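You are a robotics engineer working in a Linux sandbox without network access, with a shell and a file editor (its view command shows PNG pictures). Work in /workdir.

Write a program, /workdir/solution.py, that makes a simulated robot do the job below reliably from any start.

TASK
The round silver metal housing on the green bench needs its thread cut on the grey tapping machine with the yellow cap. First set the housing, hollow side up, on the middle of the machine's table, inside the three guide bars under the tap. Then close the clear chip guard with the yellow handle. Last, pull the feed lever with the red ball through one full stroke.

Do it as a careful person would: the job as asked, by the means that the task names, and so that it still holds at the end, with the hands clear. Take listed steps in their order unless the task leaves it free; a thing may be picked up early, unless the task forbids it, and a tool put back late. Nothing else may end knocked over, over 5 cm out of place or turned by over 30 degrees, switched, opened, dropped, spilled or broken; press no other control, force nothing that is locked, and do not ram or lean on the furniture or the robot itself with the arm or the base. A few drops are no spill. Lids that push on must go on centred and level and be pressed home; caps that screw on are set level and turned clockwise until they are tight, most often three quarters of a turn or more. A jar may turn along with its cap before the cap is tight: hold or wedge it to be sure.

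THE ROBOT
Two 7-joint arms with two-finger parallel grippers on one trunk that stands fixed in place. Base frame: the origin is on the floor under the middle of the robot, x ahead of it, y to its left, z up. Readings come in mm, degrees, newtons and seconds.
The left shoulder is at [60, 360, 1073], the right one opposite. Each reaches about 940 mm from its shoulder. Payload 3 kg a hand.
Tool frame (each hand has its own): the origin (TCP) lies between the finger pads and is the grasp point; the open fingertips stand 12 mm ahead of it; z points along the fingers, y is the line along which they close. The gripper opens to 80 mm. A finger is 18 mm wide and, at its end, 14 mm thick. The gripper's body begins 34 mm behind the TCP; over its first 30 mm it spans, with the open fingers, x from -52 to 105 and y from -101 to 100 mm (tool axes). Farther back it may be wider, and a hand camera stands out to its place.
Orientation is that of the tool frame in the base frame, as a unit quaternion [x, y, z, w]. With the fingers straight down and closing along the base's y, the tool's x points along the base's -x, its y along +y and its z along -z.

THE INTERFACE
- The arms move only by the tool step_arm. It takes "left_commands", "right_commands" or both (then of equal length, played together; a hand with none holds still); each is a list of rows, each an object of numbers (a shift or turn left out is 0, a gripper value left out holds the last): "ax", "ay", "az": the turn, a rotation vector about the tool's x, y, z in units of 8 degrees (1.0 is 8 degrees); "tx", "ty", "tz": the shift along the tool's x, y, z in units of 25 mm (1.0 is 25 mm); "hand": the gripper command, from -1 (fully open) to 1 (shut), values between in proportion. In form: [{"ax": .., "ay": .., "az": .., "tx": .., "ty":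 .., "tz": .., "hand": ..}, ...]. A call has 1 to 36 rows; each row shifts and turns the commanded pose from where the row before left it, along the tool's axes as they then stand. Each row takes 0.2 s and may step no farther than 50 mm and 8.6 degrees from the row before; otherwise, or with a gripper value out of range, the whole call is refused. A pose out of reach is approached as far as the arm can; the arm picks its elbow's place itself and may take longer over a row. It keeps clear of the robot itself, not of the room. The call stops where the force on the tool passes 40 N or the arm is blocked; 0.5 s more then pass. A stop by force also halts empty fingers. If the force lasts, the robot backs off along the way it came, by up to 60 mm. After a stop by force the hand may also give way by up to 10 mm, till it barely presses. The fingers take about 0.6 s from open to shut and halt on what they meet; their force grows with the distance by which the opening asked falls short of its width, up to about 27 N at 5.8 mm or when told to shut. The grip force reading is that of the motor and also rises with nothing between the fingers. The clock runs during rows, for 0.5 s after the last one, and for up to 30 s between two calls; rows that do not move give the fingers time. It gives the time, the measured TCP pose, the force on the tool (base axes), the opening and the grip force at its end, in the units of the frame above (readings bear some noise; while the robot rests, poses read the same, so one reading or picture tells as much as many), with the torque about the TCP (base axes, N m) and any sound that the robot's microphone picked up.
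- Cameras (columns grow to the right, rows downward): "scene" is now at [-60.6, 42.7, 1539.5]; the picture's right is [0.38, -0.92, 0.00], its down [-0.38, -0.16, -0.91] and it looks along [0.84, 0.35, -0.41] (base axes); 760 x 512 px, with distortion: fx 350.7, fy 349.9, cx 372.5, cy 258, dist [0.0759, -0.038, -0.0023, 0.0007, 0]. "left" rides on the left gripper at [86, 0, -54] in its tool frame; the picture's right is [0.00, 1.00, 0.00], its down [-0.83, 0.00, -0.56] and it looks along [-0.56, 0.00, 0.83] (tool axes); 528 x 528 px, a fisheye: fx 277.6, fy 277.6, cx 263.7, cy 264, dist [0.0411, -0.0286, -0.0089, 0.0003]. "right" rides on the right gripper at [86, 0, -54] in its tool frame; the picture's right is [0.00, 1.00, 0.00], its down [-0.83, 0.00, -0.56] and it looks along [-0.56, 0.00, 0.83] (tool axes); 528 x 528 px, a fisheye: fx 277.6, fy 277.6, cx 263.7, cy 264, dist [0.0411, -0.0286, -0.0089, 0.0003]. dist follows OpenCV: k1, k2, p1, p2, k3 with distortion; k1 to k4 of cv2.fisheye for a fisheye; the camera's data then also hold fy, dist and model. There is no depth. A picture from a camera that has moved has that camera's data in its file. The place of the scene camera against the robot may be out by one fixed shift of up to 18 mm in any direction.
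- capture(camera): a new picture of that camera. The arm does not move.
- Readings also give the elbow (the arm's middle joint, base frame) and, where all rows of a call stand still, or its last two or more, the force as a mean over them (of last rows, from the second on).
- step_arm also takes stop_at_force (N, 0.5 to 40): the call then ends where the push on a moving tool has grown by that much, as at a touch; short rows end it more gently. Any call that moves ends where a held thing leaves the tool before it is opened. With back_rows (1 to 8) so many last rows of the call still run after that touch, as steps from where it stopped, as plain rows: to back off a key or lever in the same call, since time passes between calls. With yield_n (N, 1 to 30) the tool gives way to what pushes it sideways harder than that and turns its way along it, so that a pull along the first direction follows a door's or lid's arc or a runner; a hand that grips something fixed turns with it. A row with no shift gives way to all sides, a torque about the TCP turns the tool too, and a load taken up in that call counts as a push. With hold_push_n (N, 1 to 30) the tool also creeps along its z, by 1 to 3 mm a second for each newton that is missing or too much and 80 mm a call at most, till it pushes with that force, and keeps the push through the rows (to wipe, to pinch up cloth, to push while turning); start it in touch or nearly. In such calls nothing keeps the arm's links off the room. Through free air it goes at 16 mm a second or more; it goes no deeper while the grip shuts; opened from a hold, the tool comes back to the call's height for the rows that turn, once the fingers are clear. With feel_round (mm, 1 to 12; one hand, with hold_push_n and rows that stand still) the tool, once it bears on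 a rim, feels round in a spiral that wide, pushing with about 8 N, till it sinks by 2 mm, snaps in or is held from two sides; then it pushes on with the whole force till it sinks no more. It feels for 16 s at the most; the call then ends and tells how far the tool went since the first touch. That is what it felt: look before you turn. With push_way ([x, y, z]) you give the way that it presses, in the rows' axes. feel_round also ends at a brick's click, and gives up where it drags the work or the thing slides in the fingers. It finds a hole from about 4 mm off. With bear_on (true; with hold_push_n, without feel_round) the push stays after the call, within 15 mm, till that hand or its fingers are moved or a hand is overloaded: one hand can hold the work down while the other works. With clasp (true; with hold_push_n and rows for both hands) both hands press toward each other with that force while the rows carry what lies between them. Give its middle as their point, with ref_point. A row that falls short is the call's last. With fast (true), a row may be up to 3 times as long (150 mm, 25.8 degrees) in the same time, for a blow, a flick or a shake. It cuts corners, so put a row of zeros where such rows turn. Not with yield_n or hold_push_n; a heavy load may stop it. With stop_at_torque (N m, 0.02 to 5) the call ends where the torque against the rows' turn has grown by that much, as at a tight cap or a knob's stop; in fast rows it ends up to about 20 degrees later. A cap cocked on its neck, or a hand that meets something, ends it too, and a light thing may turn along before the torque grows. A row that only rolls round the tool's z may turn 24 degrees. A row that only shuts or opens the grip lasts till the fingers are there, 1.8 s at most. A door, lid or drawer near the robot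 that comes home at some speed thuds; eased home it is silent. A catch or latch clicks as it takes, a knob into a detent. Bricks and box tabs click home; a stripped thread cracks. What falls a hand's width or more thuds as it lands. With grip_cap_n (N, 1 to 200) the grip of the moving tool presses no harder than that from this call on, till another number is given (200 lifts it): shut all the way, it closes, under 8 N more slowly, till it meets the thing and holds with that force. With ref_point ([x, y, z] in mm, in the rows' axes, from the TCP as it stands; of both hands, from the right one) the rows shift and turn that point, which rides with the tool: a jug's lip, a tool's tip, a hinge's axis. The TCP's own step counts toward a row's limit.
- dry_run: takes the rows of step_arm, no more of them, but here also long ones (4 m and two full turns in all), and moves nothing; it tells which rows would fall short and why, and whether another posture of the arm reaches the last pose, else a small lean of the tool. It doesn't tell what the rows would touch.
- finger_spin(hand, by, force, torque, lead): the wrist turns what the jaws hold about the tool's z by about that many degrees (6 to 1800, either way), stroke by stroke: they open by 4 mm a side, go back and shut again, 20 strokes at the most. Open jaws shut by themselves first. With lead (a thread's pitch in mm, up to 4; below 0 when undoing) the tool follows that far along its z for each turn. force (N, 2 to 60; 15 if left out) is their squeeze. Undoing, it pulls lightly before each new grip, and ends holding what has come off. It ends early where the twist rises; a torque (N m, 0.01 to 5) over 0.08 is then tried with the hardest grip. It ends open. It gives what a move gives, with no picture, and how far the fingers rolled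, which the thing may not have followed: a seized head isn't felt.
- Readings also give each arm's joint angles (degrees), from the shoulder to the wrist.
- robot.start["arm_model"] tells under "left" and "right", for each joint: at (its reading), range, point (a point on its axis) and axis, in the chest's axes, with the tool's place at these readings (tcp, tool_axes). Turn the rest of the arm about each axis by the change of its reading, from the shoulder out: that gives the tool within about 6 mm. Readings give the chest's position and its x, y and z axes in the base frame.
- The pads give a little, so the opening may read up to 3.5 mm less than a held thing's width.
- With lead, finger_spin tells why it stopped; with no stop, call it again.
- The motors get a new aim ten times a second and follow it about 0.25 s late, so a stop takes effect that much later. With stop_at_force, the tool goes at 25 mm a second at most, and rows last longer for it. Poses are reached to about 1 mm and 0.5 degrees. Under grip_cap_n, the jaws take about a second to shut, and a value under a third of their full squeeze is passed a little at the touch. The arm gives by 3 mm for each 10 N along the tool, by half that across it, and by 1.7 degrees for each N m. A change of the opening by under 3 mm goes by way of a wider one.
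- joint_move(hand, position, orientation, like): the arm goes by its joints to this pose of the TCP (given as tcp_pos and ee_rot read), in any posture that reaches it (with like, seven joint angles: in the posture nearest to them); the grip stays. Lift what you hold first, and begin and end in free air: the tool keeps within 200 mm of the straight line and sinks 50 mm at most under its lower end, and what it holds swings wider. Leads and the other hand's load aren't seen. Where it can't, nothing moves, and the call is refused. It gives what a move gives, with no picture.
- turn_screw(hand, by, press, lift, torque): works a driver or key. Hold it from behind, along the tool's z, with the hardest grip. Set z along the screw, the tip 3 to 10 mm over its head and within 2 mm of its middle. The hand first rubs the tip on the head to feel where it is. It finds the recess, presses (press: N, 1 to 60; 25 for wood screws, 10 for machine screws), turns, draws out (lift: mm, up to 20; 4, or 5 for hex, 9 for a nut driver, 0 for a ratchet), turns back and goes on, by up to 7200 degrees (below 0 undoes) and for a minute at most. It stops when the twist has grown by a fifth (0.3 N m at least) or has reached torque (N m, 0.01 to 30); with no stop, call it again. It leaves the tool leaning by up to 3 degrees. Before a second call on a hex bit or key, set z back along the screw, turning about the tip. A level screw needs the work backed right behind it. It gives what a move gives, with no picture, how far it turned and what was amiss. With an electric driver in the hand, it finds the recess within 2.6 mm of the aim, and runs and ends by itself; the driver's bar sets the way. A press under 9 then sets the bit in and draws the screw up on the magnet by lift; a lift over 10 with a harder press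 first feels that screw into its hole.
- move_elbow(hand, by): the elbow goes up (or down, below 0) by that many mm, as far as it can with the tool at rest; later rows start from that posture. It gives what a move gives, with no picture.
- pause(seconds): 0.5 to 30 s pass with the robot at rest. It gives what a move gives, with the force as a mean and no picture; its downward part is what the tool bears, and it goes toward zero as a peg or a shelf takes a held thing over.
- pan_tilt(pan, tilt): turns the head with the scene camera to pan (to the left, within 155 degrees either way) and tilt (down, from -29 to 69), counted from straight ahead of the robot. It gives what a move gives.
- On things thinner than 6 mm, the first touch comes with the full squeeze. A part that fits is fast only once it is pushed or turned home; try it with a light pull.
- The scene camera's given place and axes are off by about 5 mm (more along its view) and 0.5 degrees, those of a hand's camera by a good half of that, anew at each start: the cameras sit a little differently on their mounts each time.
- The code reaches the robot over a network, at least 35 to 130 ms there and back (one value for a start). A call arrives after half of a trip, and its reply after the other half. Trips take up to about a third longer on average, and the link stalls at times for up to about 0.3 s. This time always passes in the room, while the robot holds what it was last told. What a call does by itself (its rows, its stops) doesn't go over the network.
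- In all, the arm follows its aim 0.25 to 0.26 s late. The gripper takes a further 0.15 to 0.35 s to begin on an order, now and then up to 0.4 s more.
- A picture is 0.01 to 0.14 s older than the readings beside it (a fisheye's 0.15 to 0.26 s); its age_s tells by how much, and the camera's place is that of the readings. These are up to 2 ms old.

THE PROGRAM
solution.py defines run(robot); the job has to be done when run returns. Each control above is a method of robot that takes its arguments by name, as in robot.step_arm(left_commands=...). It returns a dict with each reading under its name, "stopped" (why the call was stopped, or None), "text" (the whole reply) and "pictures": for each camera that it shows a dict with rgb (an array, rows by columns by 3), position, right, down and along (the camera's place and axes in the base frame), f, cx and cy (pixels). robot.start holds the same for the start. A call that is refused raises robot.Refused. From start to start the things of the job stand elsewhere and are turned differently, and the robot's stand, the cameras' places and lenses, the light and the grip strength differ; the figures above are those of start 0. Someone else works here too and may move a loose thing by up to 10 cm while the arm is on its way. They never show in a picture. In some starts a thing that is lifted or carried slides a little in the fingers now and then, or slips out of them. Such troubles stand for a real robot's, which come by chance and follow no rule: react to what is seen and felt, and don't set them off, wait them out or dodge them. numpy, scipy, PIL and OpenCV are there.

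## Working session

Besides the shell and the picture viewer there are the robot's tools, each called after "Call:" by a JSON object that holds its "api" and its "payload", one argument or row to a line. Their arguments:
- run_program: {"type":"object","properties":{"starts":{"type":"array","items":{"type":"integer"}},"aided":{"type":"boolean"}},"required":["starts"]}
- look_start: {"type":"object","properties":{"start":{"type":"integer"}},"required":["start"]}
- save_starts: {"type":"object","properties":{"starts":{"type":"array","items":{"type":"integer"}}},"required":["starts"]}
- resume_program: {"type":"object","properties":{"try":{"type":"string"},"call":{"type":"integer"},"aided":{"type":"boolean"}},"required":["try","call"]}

Start 0 reads:
time_s: 0.0
left_tcp_pos: [312.7, 370.8, 1485.8]
left_ee_rot: [0.0, 1.0, 0.0, 0.0]
left_ft_force: [-0.4, -0.2, -0.5]
left_ft_torque: [-0.01, -0.02, 0.01]
left_grip_width: 79.9
left_gripper_force: 0.0
left_joint angles: [4.5, -29.6, -3.2, 80.8, -2.0, 128.7, 0.5]
left_elbow: [-23.5, 368.9, 1390.0]
right_tcp_pos: [335.6, -8.9, 1400.5]
right_ee_rot: [-0.001, 1.0, 0.0, 0.0]
right_ft_force: [-0.8, -0.3, -0.8]
right_ft_torque: [0.05, 0.0, -0.01]
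right_grip_width: 79.9
right_gripper_force: 0.1
right_joint angles: [42.7, -10.2, 7.6, 80.0, 1.4, 110.0, 50.6]
right_elbow: [73.6, -332.3, 1398.3]
chest position: [0.2, -0.1, 1073.0]
chest axes: [[1.0, 0.0, 0.0], [0.0, 1.0, 0.0], [0.0, 0.0, 1.0]]
head pan, tilt: [22.4, 24.5]
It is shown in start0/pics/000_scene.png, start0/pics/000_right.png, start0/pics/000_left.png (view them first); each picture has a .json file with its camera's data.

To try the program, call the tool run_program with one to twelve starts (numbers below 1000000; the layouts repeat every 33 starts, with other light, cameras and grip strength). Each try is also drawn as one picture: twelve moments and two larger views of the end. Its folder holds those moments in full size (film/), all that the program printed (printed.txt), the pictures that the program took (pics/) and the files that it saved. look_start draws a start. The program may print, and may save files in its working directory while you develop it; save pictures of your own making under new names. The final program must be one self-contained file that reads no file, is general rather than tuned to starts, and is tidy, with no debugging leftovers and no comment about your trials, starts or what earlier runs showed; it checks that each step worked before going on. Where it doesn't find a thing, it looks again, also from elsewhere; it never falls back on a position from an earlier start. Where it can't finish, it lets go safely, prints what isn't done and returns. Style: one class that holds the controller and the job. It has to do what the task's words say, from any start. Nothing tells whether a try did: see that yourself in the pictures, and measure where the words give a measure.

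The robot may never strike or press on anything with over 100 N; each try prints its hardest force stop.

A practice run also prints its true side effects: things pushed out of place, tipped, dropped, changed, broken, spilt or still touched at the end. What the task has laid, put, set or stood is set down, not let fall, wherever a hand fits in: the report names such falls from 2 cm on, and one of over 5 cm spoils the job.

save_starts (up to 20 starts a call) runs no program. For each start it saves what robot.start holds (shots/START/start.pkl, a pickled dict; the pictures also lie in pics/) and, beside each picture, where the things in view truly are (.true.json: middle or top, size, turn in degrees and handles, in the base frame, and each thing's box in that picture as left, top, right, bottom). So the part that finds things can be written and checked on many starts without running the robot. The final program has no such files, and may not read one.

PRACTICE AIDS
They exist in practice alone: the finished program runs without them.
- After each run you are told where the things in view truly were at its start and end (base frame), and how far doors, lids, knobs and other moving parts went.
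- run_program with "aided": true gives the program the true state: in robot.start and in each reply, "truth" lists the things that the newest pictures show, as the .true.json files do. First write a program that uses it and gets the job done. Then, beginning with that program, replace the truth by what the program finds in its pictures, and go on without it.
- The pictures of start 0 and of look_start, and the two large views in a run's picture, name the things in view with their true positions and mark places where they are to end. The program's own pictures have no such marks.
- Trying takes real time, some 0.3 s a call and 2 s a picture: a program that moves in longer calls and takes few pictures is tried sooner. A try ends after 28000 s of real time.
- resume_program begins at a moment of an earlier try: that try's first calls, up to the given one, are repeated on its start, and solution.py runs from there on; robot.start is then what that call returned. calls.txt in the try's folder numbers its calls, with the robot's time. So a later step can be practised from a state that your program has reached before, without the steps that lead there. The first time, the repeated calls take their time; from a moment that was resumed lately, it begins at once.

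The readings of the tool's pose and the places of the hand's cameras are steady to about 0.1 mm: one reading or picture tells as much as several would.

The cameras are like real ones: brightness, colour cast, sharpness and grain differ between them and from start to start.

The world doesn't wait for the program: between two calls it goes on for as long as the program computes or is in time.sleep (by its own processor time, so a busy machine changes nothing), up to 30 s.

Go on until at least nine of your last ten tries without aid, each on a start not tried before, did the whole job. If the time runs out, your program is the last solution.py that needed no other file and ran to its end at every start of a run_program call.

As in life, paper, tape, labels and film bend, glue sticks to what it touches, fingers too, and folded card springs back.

```bash
cd /workdir; ls -laR . | head -50; cat start0/pics/*.json; nproc; free -g; python3 -c "import cv2, scipy, numpy; print(cv2.__version__, scipy.__version__, numpy.__version__)"; pip list 2>/dev/null
```

```text
.:
total 16
drwxr-xr-x  4 agent agent 4096 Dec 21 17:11 .
drwxr-xr-x 22 root  root  4096 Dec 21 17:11 ..
drwxr-xr-x  2 agent agent 4096 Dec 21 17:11 pics
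drwxr-xr-x  3 agent agent 4096 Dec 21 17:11 start0

./pics:
total 8
drwxr-xr-x 2 agent agent 4096 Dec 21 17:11 .
drwxr-xr-x 4 agent agent 4096 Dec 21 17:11 ..

./start0:
total 12
drwxr-xr-x 3 agent agent 4096 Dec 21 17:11 .
drwxr-xr-x 4 agent agent 4096 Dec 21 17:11 ..
drwxr-xr-x 2 agent agent 4096 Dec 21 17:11 pics

./start0/pics:
total 1164
drwxr-xr-x 2 agent agent   4096 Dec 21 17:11 .
drwxr-xr-x 3 agent agent   4096 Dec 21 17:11 ..
-rw-r--r-- 1 agent agent    268 Jan  1  1970 000_left.json
-rw-r--r-- 1 agent agent 355439 Jan  1  1970 000_left.png
-rw-r--r-- 1 agent agent    268 Jan  1  1970 000_right.json
-rw-r--r-- 1 agent agent 325040 Jan  1  1970 000_right.png
-rw-r--r-- 1 agent agent    272 Jan  1  1970 000_scene.json
-rw-r--r-- 1 agent agent 486627 Jan  1  1970 000_scene.png
{"position": [226.8, 371.0, 1539.7], "right": [0.001, 1.0, 0.001], "down": [0.8273, -0.0014, 0.5617], "along": [0.5617, 0.0002, -0.8273], "f": 277.6, "cx": 263.7, "cy": 264.0, "fy": 277.6, "dist": [0.0411, -0.0286, -0.0089, 0.0003], "model": "fisheye", "age_s": 0.222}{"position": [247.7, -10.7, 1454.2], "right": [0.0002, 1.0, 0.0008], "down": [0.827, -0.0006, 0.5621], "along": [0.5621, 0.0006, -0.827], "f": 277.6, "cx": 263.7, "cy": 264.0, "fy": 277.6, "dist": [0.0411, -0.0286, -0.0089, 0.0003], "model": "fisheye", "age_s": 0.167}{"position": [-60.6, 42.7, 1539.5], "right": [0.3816, -0.9243, 0.0], "down": [-0.3835, -0.1583, -0.9098], "along": [0.841, 0.3472, -0.4149], "f": 350.7, "cx": 372.5, "cy": 258.0, "fy": 349.9, "dist": [0.0759, -0.038, -0.0023, 0.0007, 0], "model": "radial", "age_s": 0.024}2
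               total        used        free      shared  buff/cache   available
Mem:               3           0           3           0           0           3
Swap:              0           0           0
4.12.0 1.16.1 2.3.5
```

View /workdir/start0/pics/000_scene.png

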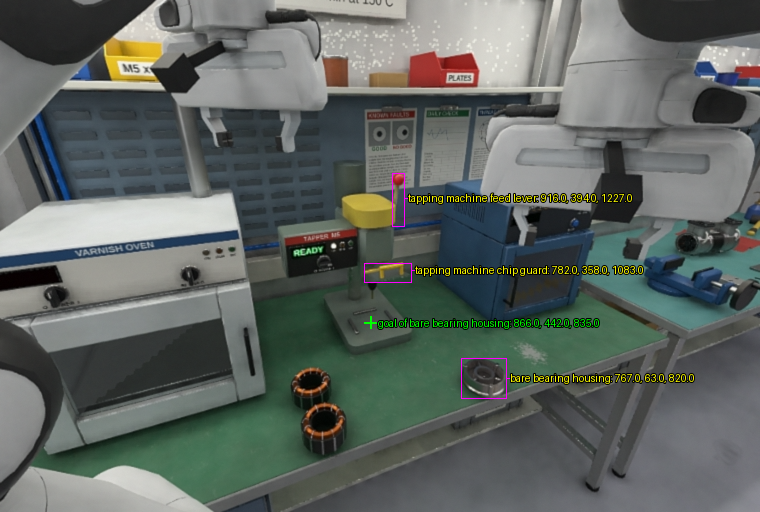

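View /workdir/start0/pics/000_right.png

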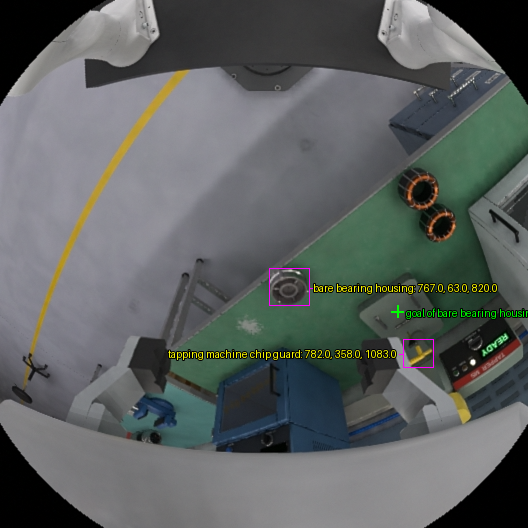

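View /workdir/start0/pics/000_left.png

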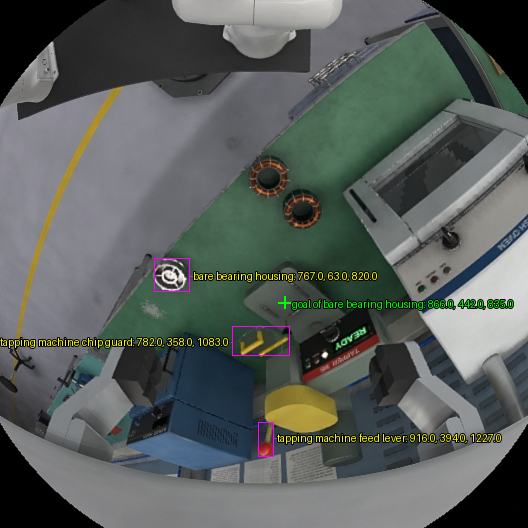

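Call:
{"api": "save_starts", "payload": {
  "starts": [0,1,2,3,4,5,6,7,8,9,10,11,12,13,14,15,16,17,18,19]
}}

```text
shots/0: start.pkl, pics/000_scene.true.json, pics/000_right.true.json, pics/000_left.true.json
shots/1: start.pkl, pics/000_scene.true.json, pics/000_right.true.json, pics/000_left.true.json
shots/2: start.pkl, pics/000_scene.true.json, pics/000_right.true.json, pics/000_left.true.json
shots/3: start.pkl, pics/000_scene.true.json, pics/000_right.true.json, pics/000_left.true.json
shots/4: start.pkl, pics/000_scene.true.json, pics/000_right.true.json, pics/000_left.true.json
shots/5: start.pkl, pics/000_scene.true.json, pics/000_right.true.json, pics/000_left.true.json
shots/6: start.pkl, pics/000_scene.true.json, pics/000_right.true.json, pics/000_left.true.json
shots/7: start.pkl, pics/000_scene.true.json, pics/000_right.true.json, pics/000_left.true.json
shots/8: start.pkl, pics/000_scene.true.json, pics/000_right.true.json, pics/000_left.true.json
shots/9: start.pkl, pics/000_scene.true.json, pics/000_right.true.json, pics/000_left.true.json
shots/10: start.pkl, pics/000_scene.true.json, pics/000_right.true.json, pics/000_left.true.json
shots/11: start.pkl, pics/000_scene.true.json, pics/000_right.true.json, pics/000_left.true.json
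shots/12: start.pkl, pics/000_scene.true.json, pics/000_right.true.json, pics/000_left.true.json
shots/13: start.pkl, pics/000_scene.true.json, pics/000_right.true.json, pics/000_left.true.json
shots/14: start.pkl, pics/000_scene.true.json, pics/000_right.true.json, pics/000_left.true.json
shots/15: start.pkl, pics/000_scene.true.json, pics/000_right.true.json, pics/000_left.true.json
shots/16: start.pkl, pics/000_scene.true.json, pics/000_right.true.json, pics/000_left.true.json
shots/17: start.pkl, pics/000_scene.true.json, pics/000_right.true.json, pics/000_left.true.json
shots/18: start.pkl, pics/000_scene.true.json, pics/000_right.true.json, pics/000_left.true.json
shots/19: start.pkl, pics/000_scene.true.json, pics/000_right.true.json, pics/000_left.true.json
```

```bash
cd /workdir; ls shots/0 shots/0/pics; cat shots/0/pics/*.true.json; echo; python3 -c "
import pickle, numpy as np
s=pickle.load(open('shots/0/start.pkl','rb'))
for k,v in s.items():
    if k=='pictures':
        for c,p in v.items():
            print(c,{a:(b if a!='rgb' else b.shape) for a,b in p.items()})
    else: print(repr(k),':',v)
"
```

```text
shots/0:
pics
start.pkl

shots/0/pics:
000_left.json
000_left.png
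000_left.true.json
000_right.json
000_right.png
000_right.true.json
000_scene.json
000_scene.png
000_scene.true.json
{"time_s": 0.0, "things": [{"name": "bare bearing housing", "centre": [767.0, 63.0, 820.0], "size": [114.0, 114.0, 40.0], "yaw": -4.0, "tilt": 0, "foot_top_z": [800.0, 840.0], "box": [154, 258, 189, 291]}, {"name": "tapping machine table", "top": [866.0, 442.0, 835.0], "size": [126.0, 126.0], "yaw": -135.0}, {"name": "tapping machine chip guard", "centre": [782.0, 358.0, 1083.0], "handles": [[767.0, 343.0, 1111.0]], "moves": "turns", "axis": [-0.71, 0.71, 0.0], "pivot": [822.0, 398.0, 1065.0], "now": 100.0, "shut_open": [0.0, 100.0], "box": [232, 326, 289, 355]}, {"name": "tapping machine feed lever", "centre": [916.0, 394.0, 1227.0], "handles": [[902.0, 379.0, 1304.0]], "moves": "turns", "axis": [0.71, -0.71, 0.0], "pivot": [937.0, 414.0, 1120.0], "now": -0.0, "shut_open": [0.0, 100.0], "box": [258, 422, 273, 456]}]}{"time_s": 0.0, "things": [{"name": "bare bearing housing", "centre": [767.0, 63.0, 820.0], "size": [114.0, 114.0, 40.0], "yaw": -4.0, "tilt": 0, "foot_top_z": [800.0, 840.0], "box": [269, 268, 309, 305]}, {"name": "tapping machine table", "top": [866.0, 442.0, 835.0], "size": [126.0, 126.0], "yaw": -135.0}, {"name": "tapping machine chip guard", "centre": [782.0, 358.0, 1083.0], "handles": [[767.0, 343.0, 1111.0]], "moves": "turns", "axis": [-0.71, 0.71, 0.0], "pivot": [822.0, 398.0, 1065.0], "now": 100.0, "shut_open": [0.0, 100.0], "box": [403, 339, 433, 367]}, {"name": "tapping machine feed lever", "centre": [916.0, 394.0, 1227.0], "handles": [[902.0, 379.0, 1304.0]], "moves": "turns", "axis": [0.71, -0.71, 0.0], "pivot": [937.0, 414.0, 1120.0], "now": -0.0, "shut_open": [0.0, 100.0]}]}{"time_s": 0.0, "things": [{"name": "bare bearing housing",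 "centre": [767.0, 63.0, 820.0], "size": [114.0, 114.0, 40.0], "yaw": -4.0, "tilt": 0, "foot_top_z": [800.0, 840.0], "box": [461, 358, 506, 398]}, {"name": "tapping machine table", "top": [866.0, 442.0, 835.0], "size": [126.0, 126.0], "yaw": -135.0}, {"name": "tapping machine chip guard", "centre": [782.0, 358.0, 1083.0], "handles": [[767.0, 343.0, 1111.0]], "moves": "turns", "axis": [-0.71, 0.71, 0.0], "pivot": [822.0, 398.0, 1065.0], "now": 100.0, "shut_open": [0.0, 100.0], "box": [364, 263, 411, 282]}, {"name": "tapping machine feed lever", "centre": [916.0, 394.0, 1227.0], "handles": [[902.0, 379.0, 1304.0]], "moves": "turns", "axis": [0.71, -0.71, 0.0], "pivot": [937.0, 414.0, 1120.0], "now": -0.0, "shut_open": [0.0, 100.0], "box": [392, 173, 404, 226]}]}
'stopped' : None
'text' : time_s: 0.0
left_tcp_pos: [312.7, 370.8, 1485.8]
left_ee_rot: [0.0, 1.0, 0.0, 0.0]
left_ft_force: [-0.4, -0.2, -0.5]
left_ft_torque: [-0.01, -0.02, 0.01]
left_grip_width: 79.9
left_gripper_force: 0.0
left_joint angles: [4.5, -29.6, -3.2, 80.8, -2.0, 128.7, 0.5]
left_elbow: [-23.5, 368.9, 1390.0]
right_tcp_pos: [335.6, -8.9, 1400.5]
right_ee_rot: [-0.001, 1.0, 0.0, 0.0]
right_ft_force: [-0.8, -0.3, -0.8]
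right_ft_torque: [0.05, 0.0, -0.01]
right_grip_width: 79.9
right_gripper_force: 0.1
right_joint angles: [42.7, -10.2, 7.6, 80.0, 1.4, 110.0, 50.6]
right_elbow: [73.6, -332.3, 1398.3]
chest position: [0.2, -0.1, 1073.0]
chest axes: [[1.0, 0.0, 0.0], [0.0, 1.0, 0.0], [0.0, 0.0, 1.0]]
head pan, tilt: [22.4, 24.5]
'time_s' : 0.0
'left_tcp_pos' : [312.7, 370.8, 1485.8]
'left_ee_rot' : [0.0, 1.0, 0.0, 0.0]
'left_ft_force' : [-0.4, -0.2, -0.5]
'left_ft_torque' : [-0.01, -0.02, 0.01]
'left_grip_width' : 79.9
'left_gripper_force' : 0.0
'left_joint angles' : [4.5, -29.6, -3.2, 80.8, -2.0, 128.7, 0.5]
'left_elbow' : [-23.5, 368.9, 1390.0]
'right_tcp_pos' : [335.6, -8.9, 1400.5]
'right_ee_rot' : [-0.001, 1.0, 0.0, 0.0]
'right_ft_force' : [-0.8, -0.3, -0.8]
'right_ft_torque' : [0.05, 0.0, -0.01]
'right_grip_width' : 79.9
'right_gripper_force' : 0.1
'right_joint angles' : [42.7, -10.2, 7.6, 80.0, 1.4, 110.0, 50.6]
'right_elbow' : [73.6, -332.3, 1398.3]
'chest position' : [0.2, -0.1, 1073.0]
'chest axes' : [[1.0, 0.0, 0.0], [0.0, 1.0, 0.0], [0.0, 0.0, 1.0]]
'head pan, tilt' : [22.4, 24.5]
scene {'position': array([ -60.6,   42.7, 1539.5]), 'right': array([ 0.3816, -0.9243,  0.    ]), 'down': array([-0.3835, -0.1583, -0.9098]), 'along': array([ 0.841 ,  0.3472, -0.4149]), 'f': 350.7, 'cx': 372.5, 'cy': 258.0, 'fy': 349.9, 'dist': array([ 0.0759, -0.038 , -0.0023,  0.0007,  0.    ]), 'model': 'radial', 'age_s': 0.024, 'rgb': (512, 760, 3)}
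right {'position': array([ 247.7,  -10.7, 1454.2]), 'right': array([2.e-04, 1.e+00, 8.e-04]), 'down': array([ 8.270e-01, -6.000e-04,  5.621e-01]), 'along': array([ 5.621e-01,  6.000e-04, -8.270e-01]), 'f': 277.6, 'cx': 263.7, 'cy': 264.0, 'fy': 277.6, 'dist': array([ 0.0411, -0.0286, -0.0089,  0.0003]), 'model': 'fisheye', 'age_s': 0.167, 'rgb': (528, 528, 3)}
left {'position': array([ 226.8,  371. , 1539.7]), 'right': array([0.001, 1.   , 0.001]), 'down': array([ 0.8273, -0.0014,  0.5617]), 'along': array([ 5.617e-01,  2.000e-04, -8.273e-01]), 'f': 277.6, 'cx': 263.7, 'cy': 264.0, 'fy': 277.6, 'dist': array([ 0.0411, -0.0286, -0.0089,  0.0003]), 'model': 'fisheye', 'age_s': 0.222, 'rgb': (528, 528, 3)}
'arm_model' : {'left': {'at': [4.54, -29.57, -3.17, 80.84, -2.0, 128.67, 0.54], 'range': [[-164.0, 164.0], [-99.0, 99.0], [-164.0, 164.0], [6.0, 174.0], [-164.0, 164.0], [-33.0, 179.0], [-209.0, 119.0]], 'point': [[60.0, 360.0, 0.0], [60.0, 360.0, 0.0], [-95.4, 372.3, 274.8], [-23.7, 371.2, 315.5], [224.7, 371.8, 619.8], [224.7, 371.8, 619.8], [312.7, 371.0, 512.8]], 'axis': [[0.0, 0.0, -1.0], [0.0792, 0.9969, 0.0], [0.4919, -0.0391, -0.8698], [0.0311, 0.9991, -0.0273], [-0.7807, 0.0072, -0.6248], [0.0093, 1.0, 0.0], [0.0, 0.0, 1.0]], 'slides': [False, False, False, False, False, False, False], 'tcp': [312.7, 371.0, 412.8], 'tool_axes': [[-1.0, -0.0001, 0.0], [-0.0001, 1.0, 0.0], [0.0, 0.0, -1.0]]}, 'right': {'at': [42.65, -10.17, 7.63, 80.03, 1.41, 110.05, 50.59], 'range': [[-164.0, 164.0], [-99.0, 99.0], [-164.0, 164.0], [6.0, 174.0], [-164.0, 164.0], [-33.0, 179.0], [-209.0, 119.0]], 'point': [[60.0, -360.0, 0.0], [60.0, -360.0, 0.0], [19.0, -397.8, 311.0], [70.7, -335.2, 325.5], [279.9, -76.8, 534.6], [279.9, -76.8, 534.6], [335.7, -8.8, 427.6]], 'axis': [[0.0, 0.0, 1.0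], [-0.6776, 0.7355, 0.0], [-0.1299, -0.1196, 0.9843], [-0.7677, 0.6403, -0.0235], [0.5955, 0.7265, 0.3429], [-0.7733, 0.634, -0.0004], [0.0004, -0.0002, -1.0]], 'slides': [False, False, False, False, False, False, False], 'tcp': [335.7, -8.8, 327.6], 'tool_axes': [[-1.0, -0.0011, -0.0004], [-0.0011, 1.0, -0.0002], [0.0004, -0.0002, -1.0]]}}
```

```bash
cd /workdir; mkdir -p dev; cat > dev/tab.py <<'E'
import pickle, json, glob, numpy as np, os, sys
from PIL import Image, ImageDraw
ids=sorted(int(d) for d in os.listdir('shots'))
for i in ids:
    s=pickle.load(open(f'shots/{i}/start.pkl','rb'))
    T={}
    for f in glob.glob(f'shots/{i}/pics/*.true.json'):
        for t in json.load(open(f))['things']: T[t['name']]=t
    h=T.get('bare bearing housing');tb=T.get('tapping machine table');g=T.get('tapping machine chip guard');l=T.get('tapping machine feed lever')
    print(i,'H',h and (h['centre'],h['size'],h['tilt']),'T',tb and (tb['top'],tb['size'],tb['yaw']), s['head pan, tilt'], s['chest position'], list(set(T)-{'bare bearing housing','tapping machine table','tapping machine chip guard','tapping machine feed lever'}))
    if tb:
        a=np.radians(tb['yaw']);R=np.array([[np.cos(a),np.sin(a),0],[-np.sin(a),np.cos(a),0],[0,0,1]]);o=np.array(tb['top'])
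        f=lambda p:np.round(R@(np.array(p)-o)).tolist()
        if g: print('    G',f(g['handles'][0]),f(g['pivot']),g['now'],g['shut_open'],end='')
        if l: print('    L',f(l['handles'][0]),f(l['pivot']),l['now'],l['shut_open'],end='')
        if h: print('  H',f(h['centre']),end='')
        print()
    print('    ',s['left_tcp_pos'],s['right_tcp_pos'])
E
python3 dev/tab.py
python3 - <<'E'
from PIL import Image, ImageDraw
for k in range(0,20,6):
    M=Image.new('RGB',(1520,1536))
    for j in range(6):
        if k+j>=20: break
        im=Image.open(f'/workdir/shots/{k+j}/pics/000_scene.png'); ImageDraw.Draw(im).text((5,5),str(k+j),fill='red')
        M.paste(im,((j%2)*760,(j//2)*512))
    M.save(f'/workdir/pics/m{k}.png')
E
```

```text
0 H ([767.0, 63.0, 820.0], [114.0, 114.0, 40.0], 0) T ([866.0, 442.0, 835.0], [126.0, 126.0], -135.0) [22.4, 24.5] [0.2, -0.1, 1073.0] []
    G [140.0, -0.0, 276.0] [62.0, -0.0, 230.0] 100.0 [0.0, 100.0]    L [19.0, 70.0, 469.0] [-30.0, 70.0, 285.0] -0.0 [0.0, 100.0]  H [338.0, 198.0, -15.0]
     [312.7, 370.8, 1485.8] [335.6, -8.9, 1400.5]
1 H ([617.0, -21.0, 820.0], [114.0, 114.0, 40.0], 0) T ([875.0, 150.0, 835.0], [126.0, 126.0], -180.0) [-9.7, 33.4] [-0.3, 0.0, 1073.0] ['blow-off cabinet power switch']
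    G [140.0, -0.0, 276.0] [62.0, -0.0, 230.0] 100.0 [0.0, 100.0]    L [19.0, 70.0, 469.0] [-30.0, 70.0, 285.0] -0.0 [0.0, 100.0]  H [258.0, 171.0, -15.0]
     [437.6, 209.5, 1425.5] [460.8, -151.9, 1400.4]
2 H ([384.0, -472.0, 820.0], [114.0, 114.0, 40.0], 0) T ([619.0, -619.0, 835.0], [126.0, 126.0], 135.0) [-27.2, 31.4] [-0.0, 0.0, 1072.9] []
    G [140.0, 0.0, 276.0] [62.0, 0.0, 230.0] 100.0 [0.0, 100.0]    L [19.0, 70.0, 469.0] [-29.0, 70.0, 285.0] -0.0 [0.0, 100.0]  H [270.0, 62.0, -15.0]
     [335.5, -16.4, 1400.4] [276.1, -303.9, 1521.5]
3 H ([721.0, -58.0, 820.0], [114.0, 114.0, 40.0], 0) T ([925.0, 50.0, 835.0], [126.0, 126.0], 180.0) [13.9, 28.4] [-0.1, -0.3, 1073.0] []
    G [140.0, 0.0, 276.0] [62.0, 0.0, 230.0] 100.0 [0.0, 100.0]    L [19.0, 70.0, 469.0] [-30.0, 70.0, 285.0] -0.0 [0.0, 100.0]  H [204.0, 108.0, -15.0]
     [454.9, 168.4, 1400.8] [321.0, -99.3, 1444.7]
4 H ([611.0, -292.0, 820.0], [114.0, 114.0, 40.0], 0) T ([875.0, -50.0, 835.0], [126.0, 126.0], -180.0) [-10.1, 33.7] [0.2, 0.0, 1073.0] []
    G [140.0, -0.0, 276.0] [62.0, -0.0, 230.0] 100.0 [0.0, 100.0]    L [19.0, 70.0, 469.0] [-30.0, 70.0, 285.0] -0.0 [0.0, 100.0]  H [264.0, 242.0, -15.0]
     [393.3, 117.3, 1400.6] [369.5, -179.0, 1432.0]
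5 H ([544.0, -35.0, 820.0], [114.0, 114.0, 40.0], 0) T ([875.0, 50.0, 835.0], [126.0, 126.0], -180.0) [14.9, 31.8] [-0.0, 0.1, 1072.8] []
    G [140.0, -0.0, 276.0] [62.0, -0.0, 230.0] 100.0 [0.0, 100.0]    L [19.0, 70.0, 469.0] [-30.0, 70.0, 285.0] -0.0 [0.0, 100.0]  H [331.0, 85.0, -15.0]
     [480.9, 209.4, 1400.6] [371.7, -174.5, 1454.5]
6 H ([630.0, -422.0, 820.0], [114.0, 114.0, 40.0], 0) T ([937.0, -371.0, 835.0], [126.0, 126.0], 135.0) [-19.0, 36.3] [-0.1, -0.1, 1073.2] []
    G [140.0, 0.0, 276.0] [62.0, 0.0, 230.0] 100.0 [0.0, 100.0]    L [19.0, 70.0, 469.0] [-30.0, 70.0, 285.0] -0.0 [0.0, 100.0]  H [181.0, 253.0, -15.0]
     [335.7, -3.7, 1400.7] [318.1, -366.5, 1462.4]
7 H ([588.0, -302.0, 820.0], [114.0, 114.0, 40.0], 0) T ([925.0, -200.0, 835.0], [126.0, 126.0], -180.0) [-7.1, 32.5] [-0.1, 0.1, 1073.0] []
    G [140.0, -0.0, 276.0] [62.0, -0.0, 230.0] 100.0 [0.0, 100.0]    L [19.0, 70.0, 469.0] [-30.0, 70.0, 285.0] -0.0 [0.0, 100.0]  H [337.0, 102.0, -15.0]
     [403.3, 75.2, 1400.5] [336.2, -235.7, 1469.8]
8 H ([612.0, -522.0, 820.0], [114.0, 114.0, 40.0], 0) T ([925.0, -300.0, 835.0], [126.0, 126.0], 180.0) [-22.9, 36.3] [0.1, -0.2, 1072.9] []
    G [140.0, 0.0, 276.0] [62.0, 0.0, 230.0] 100.0 [0.0, 100.0]    L [19.0, 70.0, 469.0] [-30.0, 70.0, 285.0] -0.0 [0.0, 100.0]  H [313.0, 222.0, -15.0]
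     [335.9, -3.2, 1426.3] [286.1, -294.4, 1511.8]
9 H ([674.0, -287.0, 820.0], [114.0, 114.0, 40.0], 0) T ([875.0, -50.0, 835.0], [126.0, 126.0], -180.0) [-14.9, 23.6] [-0.1, 0.0, 1073.0] []
    G [140.0, -0.0, 276.0] [62.0, -0.0, 230.0] 100.0 [0.0, 100.0]    L [19.0, 70.0, 469.0] [-30.0, 70.0, 285.0] -0.0 [0.0, 100.0]  H [201.0, 237.0, -15.0]
     [404.2, 71.7, 1400.7] [407.1, -263.7, 1436.4]
10 H ([673.0, 404.0, 820.0], [114.0, 114.0, 40.0], 0) T ([875.0, 250.0, 835.0], [126.0, 126.0], -180.0) [3.0, 23.7] [0.0, -0.0, 1073.2] []
    G [140.0, -0.0, 276.0] [62.0, -0.0, 230.0] 100.0 [0.0, 100.0]    L [19.0, 70.0, 469.0] [-30.0, 70.0, 285.0] -0.0 [0.0, 100.0]  H [202.0, -154.0, -15.0]
     [393.1, 284.3, 1400.4] [335.7, 3.2, 1400.5]
11 H ([607.0, 97.0, 820.0], [114.0, 114.0, 40.0], 0) T ([925.0, 400.0, 835.0], [126.0, 126.0], 180.0) [17.4, 35.3] [-0.1, 0.1, 1073.0] []
    G [140.0, 0.0, 276.0] [62.0, 0.0, 230.0] 100.0 [0.0, 100.0]    L [19.0, 70.0, 469.0] [-30.0, 70.0, 285.0] -0.0 [0.0, 100.0]  H [318.0, 303.0, -15.0]
     [317.3, 367.1, 1457.8] [334.9, 26.0, 1431.2]
12 H ([659.0, -14.0, 820.0], [114.0, 114.0, 40.0], 0) T ([875.0, 250.0, 835.0], [126.0, 126.0], -180.0) [12.7, 31.0] [-0.1, 0.0, 1072.9] []
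    G [140.0, -0.0, 276.0] [62.0, -0.0, 230.0] 100.0 [0.0, 100.0]    L [19.0, 70.0, 469.0] [-30.0, 70.0, 285.0] -0.0 [0.0, 100.0]  H [216.0, 264.0, -15.0]
     [303.2, 276.7, 1502.1] [334.7, -30.3, 1400.6]
13 H ([684.0, -162.0, 820.0], [114.0, 114.0, 40.0], 0) T ([875.0, 50.0, 835.0], [126.0, 126.0], 180.0) [-6.2, 23.2] [-0.1, -0.2, 1073.2] []
    G [140.0, 0.0, 276.0] [62.0, 0.0, 230.0] 100.0 [0.0, 100.0]    L [19.0, 70.0, 469.0] [-30.0, 70.0, 285.0] -0.0 [0.0, 100.0]  H [191.0, 212.0, -15.0]
     [304.1, 143.0, 1482.8] [455.8, -166.6, 1400.6]
14 H ([565.0, 44.0, 820.0], [114.0, 114.0, 40.0], 0) T ([875.0, 50.0, 835.0], [126.0, 126.0], 180.0) [7.6, 29.9] [0.0, 0.0, 1073.1] []
    G [140.0, 0.0, 276.0] [62.0, 0.0, 230.0] 100.0 [0.0, 100.0]    L [19.0, 70.0, 469.0] [-30.0, 70.0, 285.0] -0.0 [0.0, 100.0]  H [310.0, 6.0, -15.0]
     [454.4, 169.9, 1400.5] [320.6, -99.6, 1432.7]
15 H ([672.0, -394.0, 820.0], [114.0, 114.0, 40.0], 0) T ([875.0, -150.0, 835.0], [126.0, 126.0], -180.0) [-26.2, 28.4] [0.0, 0.0, 1073.0] []
    G [140.0, -0.0, 276.0] [62.0, -0.0, 230.0] 100.0 [0.0, 100.0]    L [19.0, 70.0, 469.0] [-30.0, 70.0, 285.0] -0.0 [0.0, 100.0]  H [203.0, 244.0, -15.0]
     [333.4, 39.7, 1429.9] [338.5, -232.6, 1468.0]
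16 H ([687.0, -309.0, 820.0], [114.0, 114.0, 40.0], 0) T ([925.0, -100.0, 835.0], [126.0, 126.0], -180.0) [-25.1, 29.1] [0.0, -0.3, 1073.0] []
    G [140.0, -0.0, 276.0] [62.0, -0.0, 230.0] 100.0 [0.0, 100.0]    L [19.0, 70.0, 469.0] [-30.0, 70.0, 285.0] -0.0 [0.0, 100.0]  H [238.0, 209.0, -15.0]
     [392.0, 122.0, 1400.6] [344.5, -223.1, 1465.0]
17 H ([681.0, 101.0, 820.0], [114.0, 114.0, 40.0], 0) T ([875.0, 100.0, 835.0], [126.0, 126.0], -180.0) [-11.9, 36.3] [0.2, 0.1, 1072.9] []
    G [140.0, -0.0, 276.0] [62.0, -0.0, 230.0] 100.0 [0.0, 100.0]    L [19.0, 70.0, 469.0] [-30.0, 70.0, 285.0] -0.0 [0.0, 100.0]  H [194.0, -1.0, -15.0]
     [421.9, 239.6, 1400.7] [396.7, -105.5, 1423.3]
18 H ([537.0, -176.0, 820.0], [114.0, 114.0, 40.0], 0) T ([875.0, 150.0, 835.0], [126.0, 126.0], 180.0) [6.2, 30.7] [-0.2, -0.0, 1073.1] ['blow-off cabinet power switch']
    G [140.0, 0.0, 276.0] [62.0, 0.0, 230.0] 100.0 [0.0, 100.0]    L [19.0, 70.0, 469.0] [-30.0, 70.0, 285.0] -0.0 [0.0, 100.0]  H [338.0, 326.0, -15.0]
     [419.0, 244.8, 1400.5] [460.5, -152.3, 1400.5]
19 H ([668.0, 123.0, 820.0], [114.0, 114.0, 40.0], 0) T ([925.0, 100.0, 835.0], [126.0, 126.0], -180.0) [0.0, 28.5] [-0.0, 0.1, 1073.0] []
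    G [140.0, -0.0, 276.0] [62.0, -0.0, 230.0] 100.0 [0.0, 100.0]    L [19.0, 70.0, 469.0] [-30.0, 70.0, 285.0] -0.0 [0.0, 100.0]  H [257.0, -23.0, -15.0]
     [422.3, 238.8, 1427.9] [451.3, -178.4, 1400.5]
```

View /workdir/pics/m0.png

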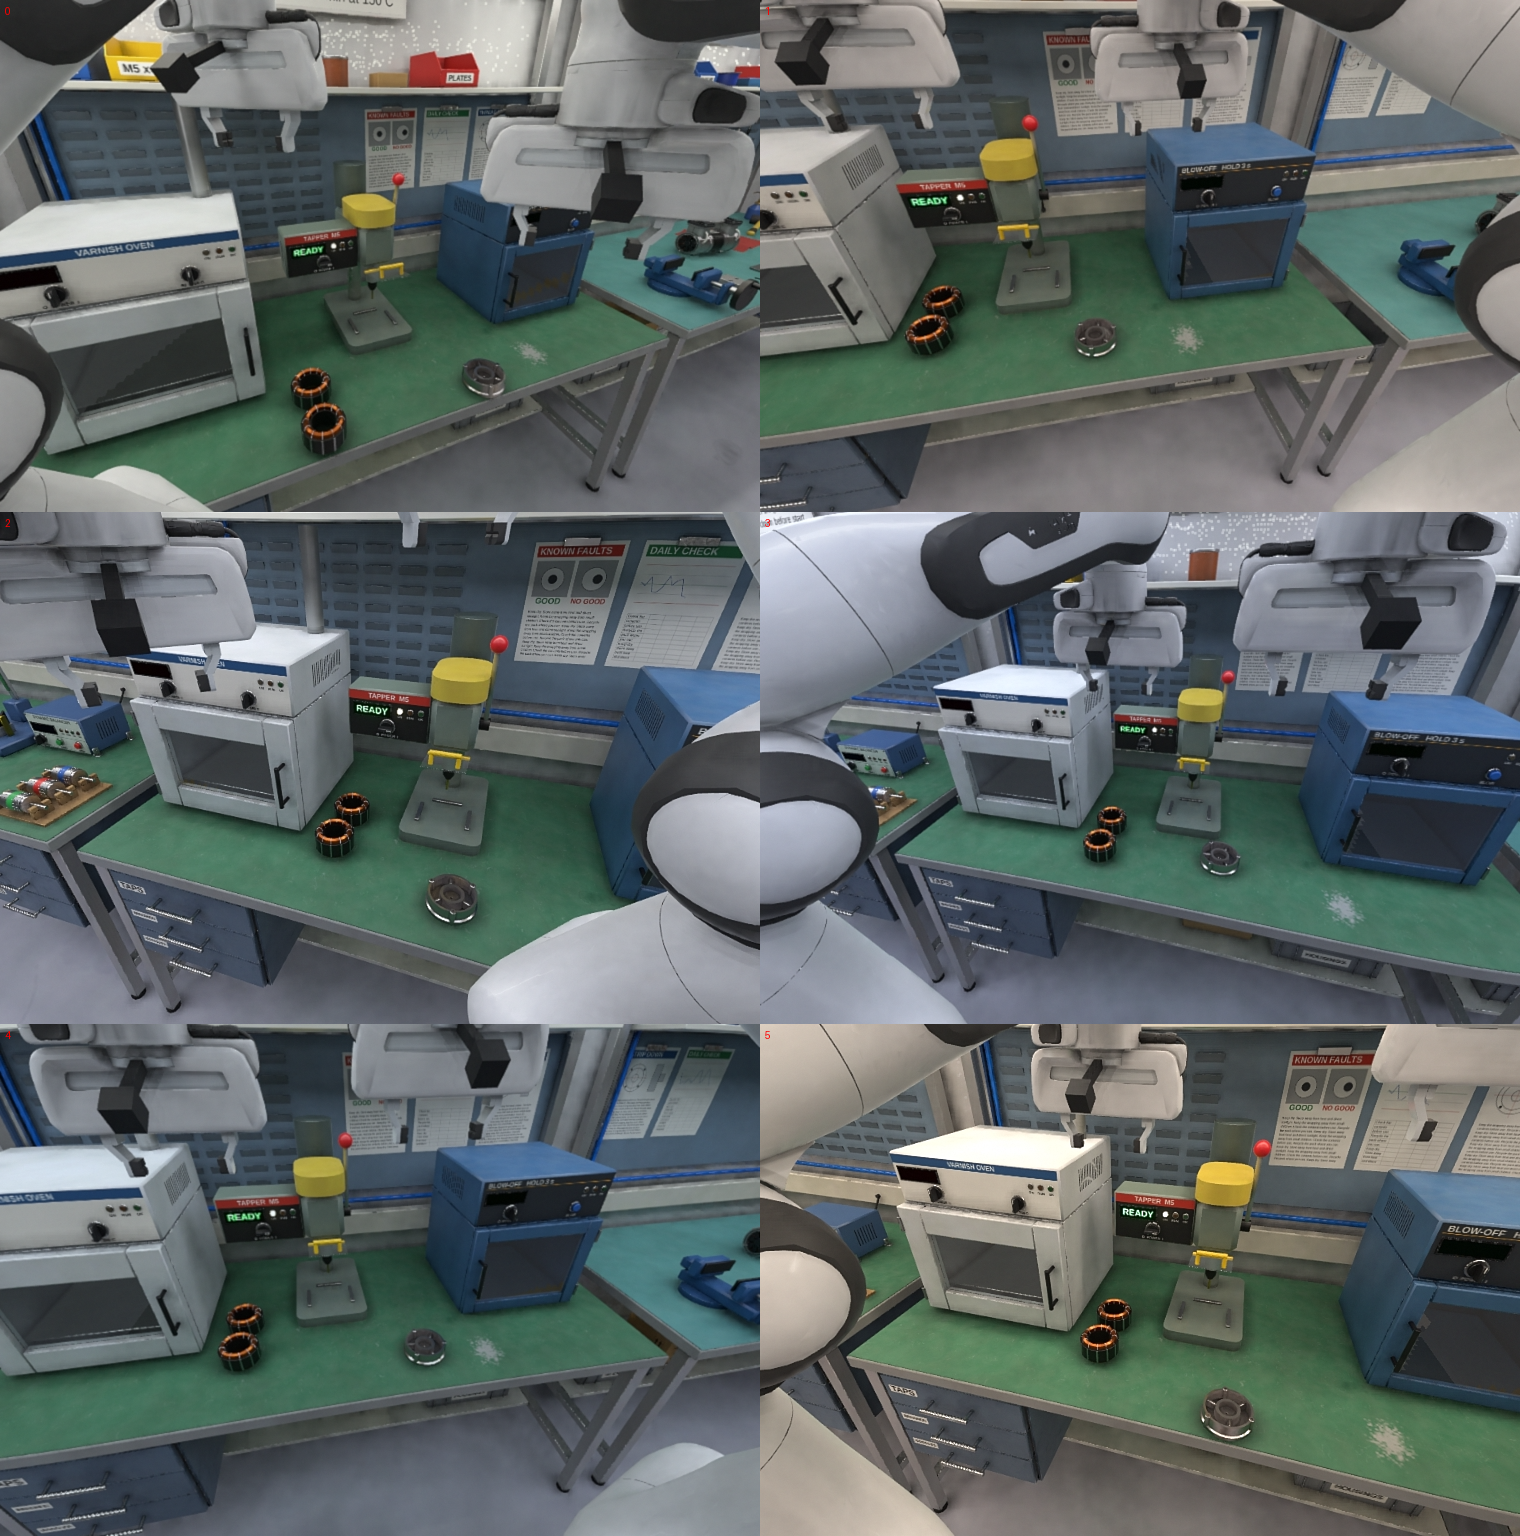

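View /workdir/pics/m6.png

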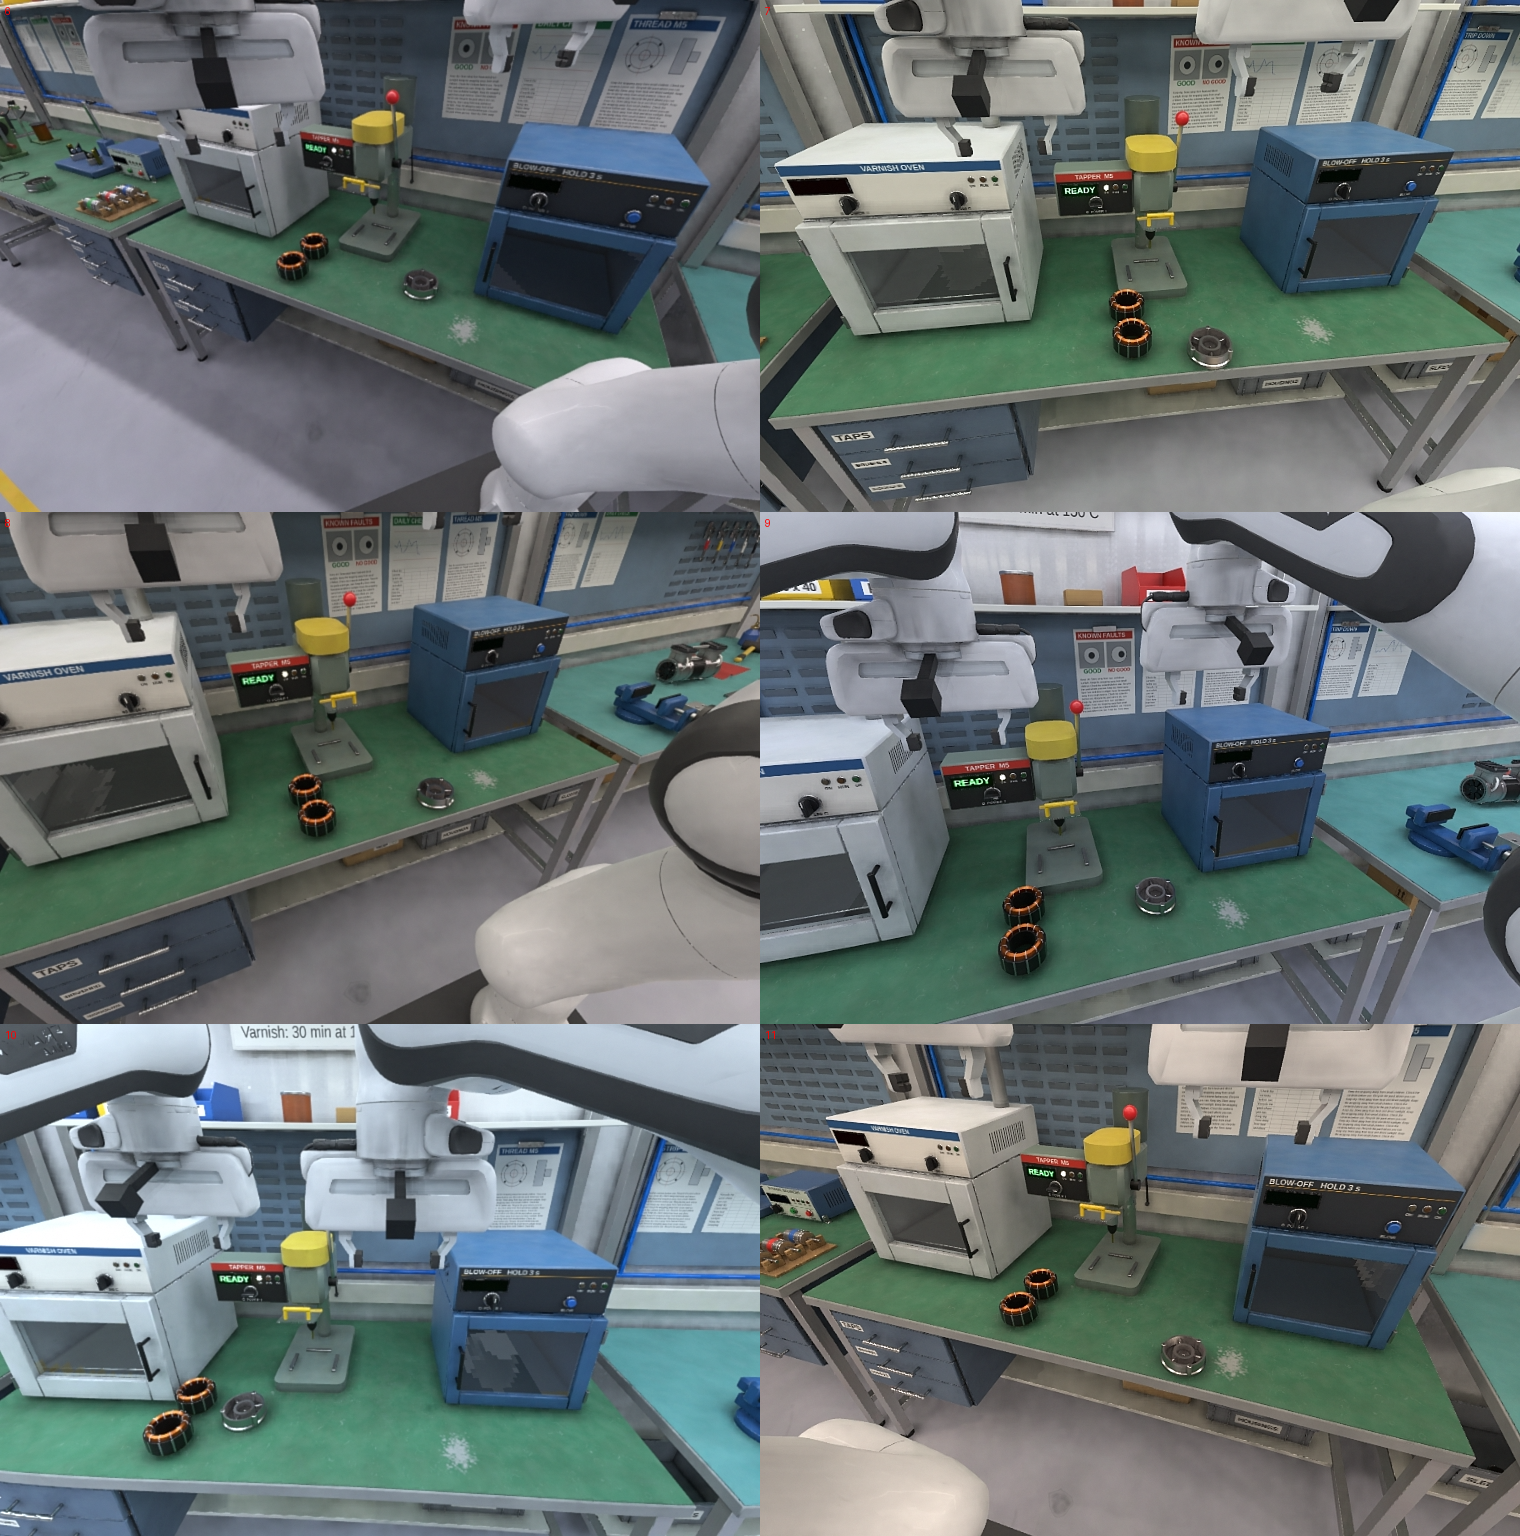

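```bash
cd /workdir; cat > dev/kin.py <<'E'
import numpy as np, pickle
from scipy.spatial.transform import Rotation as Rot
def rod(a,t):
    a=np.asarray(a,float);K=np.array([[0,-a[2],a[1]],[a[2],0,-a[0]],[-a[1],a[0],0]])
    return np.eye(3)+np.sin(t)*K+(1-np.cos(t))*K@K
def fk(m,q):
    R=np.eye(3);p=np.zeros(3);P=[];A=[]
    for i in range(7):
        a=np.array(m['axis'][i]);a/=np.linalg.norm(a);c=np.array(m['point'][i])
        P.append(R@c+p);A.append(R@a)
        Ri=rod(a,np.radians(q[i]-m['at'][i]))
        p=p+R@(c-Ri@c);R=R@Ri
    return R@np.array(m['tcp'])+p,R@np.array(m['tool_axes']).T,np.array(P),np.array(A)
if __name__=='__main__':
    np.set_printoptions(precision=2,suppress=True)
    for i in (0,5):
        s=pickle.load(open(f'shots/{i}/start.pkl','rb'))
        for h in ('left','right'):
            p,R,P,A=fk(s['arm_model'][h],np.zeros(7))
            print(h,p,R,P,A,sep='\n')
    m=s['arm_model']
    for i in range(8):
        s=pickle.load(open(f'shots/{i}/start.pkl','rb'))
        for h in ('left','right'):
            p,R,P,A=fk(m[h],s[h+'_joint angles'])
            print(h,p+[0,0,1073]-s[h+'_tcp_pos'],P[3]+[0,0,1073]-s[h+'_elbow'], s[h+'_joint angles'],s[h+'_ee_rot'])
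E
python3 dev/kin.py
python3 - <<'E'
from PIL import Image
import json
M=Image.new('RGB',(1500,1200))
for i in range(20):
    im=Image.open(f'/workdir/shots/{i}/pics/000_scene.png')
    t=[t for t in json.load(open(f'/workdir/shots/{i}/pics/000_scene.true.json'))['things'] if 'housing' in t['name']]
    if not t or 'box' not in t[0]: continue
    b=t[0]['box'];cx=(b[0]+b[2])//2;cy=(b[1]+b[3])//2
    M.paste(im.crop((cx-37,cy-37,cx+38,cy+38)).resize((300,300),Image.BICUBIC),((i%5)*300,(i//5)*300))
M.save('/workdir/pics/h.png')
E
```

```text
left
[-27.91 360.   907.1 ]
[[ 1. -0.  0.]
 [ 0.  1. -0.]
 [-0.  0.  1.]]
[[ 60.   360.     0.  ]
 [ 60.   360.     0.  ]
 [ 60.03 359.95 315.94]
 [142.48 359.97 316.02]
 [ 60.08 359.99 700.09]
 [ 60.08 359.99 700.09]
 [-27.92 360.   807.1 ]]
[[ 0.  0. -1.]
 [ 0.  1.  0.]
 [-0. -0. -1.]
 [ 0.  1.  0.]
 [-0. -0. -1.]
 [-0.  1.  0.]
 [-0.  0. -1.]]
right
[ -27.95 -360.    907.02]
[[ 1. -0. -0.]
 [ 0.  1. -0.]
 [ 0.  0.  1.]]
[[  60.   -360.      0.  ]
 [  60.   -360.      0.  ]
 [  60.02 -360.02  315.96]
 [ 142.5  -359.96  316.03]
 [  60.   -360.02  700.02]
 [  60.   -360.02  700.02]
 [ -27.98 -360.02  807.02]]
[[ 0.  0.  1.]
 [-0.  1.  0.]
 [-0.  0.  1.]
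 [-0.  1. -0.]
 [-0. -0.  1.]
 [-0.  1. -0.]
 [-0. -0.  1.]]
left
[-27.96 360.03 907.02]
[[ 1. -0. -0.]
 [ 0.  1.  0.]
 [ 0. -0.  1.]]
[[ 60.   360.     0.  ]
 [ 60.   360.     0.  ]
 [ 60.03 360.02 315.98]
 [142.54 360.06 316.03]
 [ 60.06 360.03 700.02]
 [ 60.06 360.03 700.02]
 [-27.96 360.02 807.02]]
[[ 0.  0. -1.]
 [-0.  1.  0.]
 [-0. -0. -1.]
 [-0.  1. -0.]
 [-0.  0. -1.]
 [-0.  1. -0.]
 [ 0. -0. -1.]]
right
[ -27.97 -360.    906.97]
[[ 1. -0.  0.]
 [ 0.  1. -0.]
 [-0.  0.  1.]]
[[  60.   -360.      0.  ]
 [  60.   -360.      0.  ]
 [  60.01 -360.    315.96]
 [ 142.49 -360.04  315.98]
 [  59.98 -359.98  699.97]
 [  59.98 -359.98  699.97]
 [ -27.97 -359.99  806.97]]
[[ 0.  0.  1.]
 [-0.  1.  0.]
 [-0. -0.  1.]
 [-0.  1.  0.]
 [-0.  0.  1.]
 [-0.  1. -0.]
 [ 0. -0.  1.]]
left [-0.42  0.66  0.37] [-0.32  2.36 -1.51] [4.5, -29.6, -3.2, 80.8, -2.0, 128.7, 0.5] [0.0, 1.0, 0.0, 0.0]
right [0.05 0.1  0.59] [-2.94 -3.09  0.17] [42.7, -10.2, 7.6, 80.0, 1.4, 110.0, 50.6] [-0.001, 1.0, 0.0, 0.0]
left [ 0.17  0.13 -0.25] [-1.2   1.91 -0.67] [11.2, -14.4, 7.9, 80.0, 2.1, 114.3, 19.7] [0.0, 1.0, 0.0, 0.0]
right [ 0.09 -0.46 -0.25] [ 0.12 -0.06 -1.72] [16.1, -9.3, 9.5, 79.1, 1.6, 110.1, 26.1] [0.0, 1.0, 0.0, 0.0]
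left [-0.23  0.01  0.31] [ 0.63  4.65 -0.16] [48.4, -6.3, 4.8, 75.8, 0.6, 110.5, 53.4] [0.0, 1.0, 0.0, 0.0]
right [-0.4  -0.53  0.1 ] [ 0.39 -2.49 -0.38] [0.8, -27.0, 5.6, 69.9, 3.8, 136.9, 8.6] [0.0, 1.0, 0.0, 0.0]
left [ 0.37  0.62 -0.31] [ 2.51 -2.95  1.28] [15.0, -11.6, 8.7, 81.5, 1.9, 110.0, 24.2] [0.0, 1.0, 0.0, 0.0]
right [ 0.02 -0.21 -0.16] [1.24 0.98 1.  ] [32.6, -18.4, 8.3, 80.2, 3.0, 118.0, 42.0] [0.0, 1.0, 0.0, 0.0]
left [0.21 0.17 0.17] [-0.59  3.54 -0.57] [23.2, -16.5, 9.5, 86.3, 2.9, 109.9, 33.3] [0.0, 1.0, 0.0, 0.0]
right [ 0.28 -0.23 -0.39] [-0.18 -0.05  1.45] [18.9, -21.7, 7.3, 85.6, 3.0, 116.0, 27.0] [0.0, 1.0, 0.0, 0.0]
left [-0.07 -0.08 -0.06] [ 1.05 -2.66  2.51] [11.6, -10.1, 6.7, 80.0, 1.3, 110.0, 18.6] [0.0, 1.0, 0.0, 0.0]
right [ 0.15 -0.05 -0.35] [-1.27 -1.97 -2.68] [19.2, -17.9, 7.7, 77.9, 2.8, 119.9, 27.9] [0.0, 1.0, 0.0, 0.0]
left [-0.17  0.04  0.33] [-3.12 -1.28  1.32] [41.4, -8.4, 9.8, 78.0, 1.5, 110.2, 51.6] [0.0, 1.0, 0.0, 0.0]
right [-0.31  0.45 -0.07] [0.89 1.49 0.85] [5.5, -32.5, -3.1, 87.9, -2.0, 124.6, 1.7] [0.0, 1.0, 0.0, 0.0]
left [ 0.1  -0.24  0.26] [-0.8   0.48  0.48] [32.8, -10.2, 5.7, 80.1, 1.1, 110.0, 38.7] [0.0, 1.0, 0.0, 0.0]
right [ 0.28 -0.19  0.01] [-0.19 -3.45  1.54] [8.5, -25.3, 8.5, 80.9, 4.4, 124.1, 18.7] [0.0, 1.0, 0.0, 0.0]
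```

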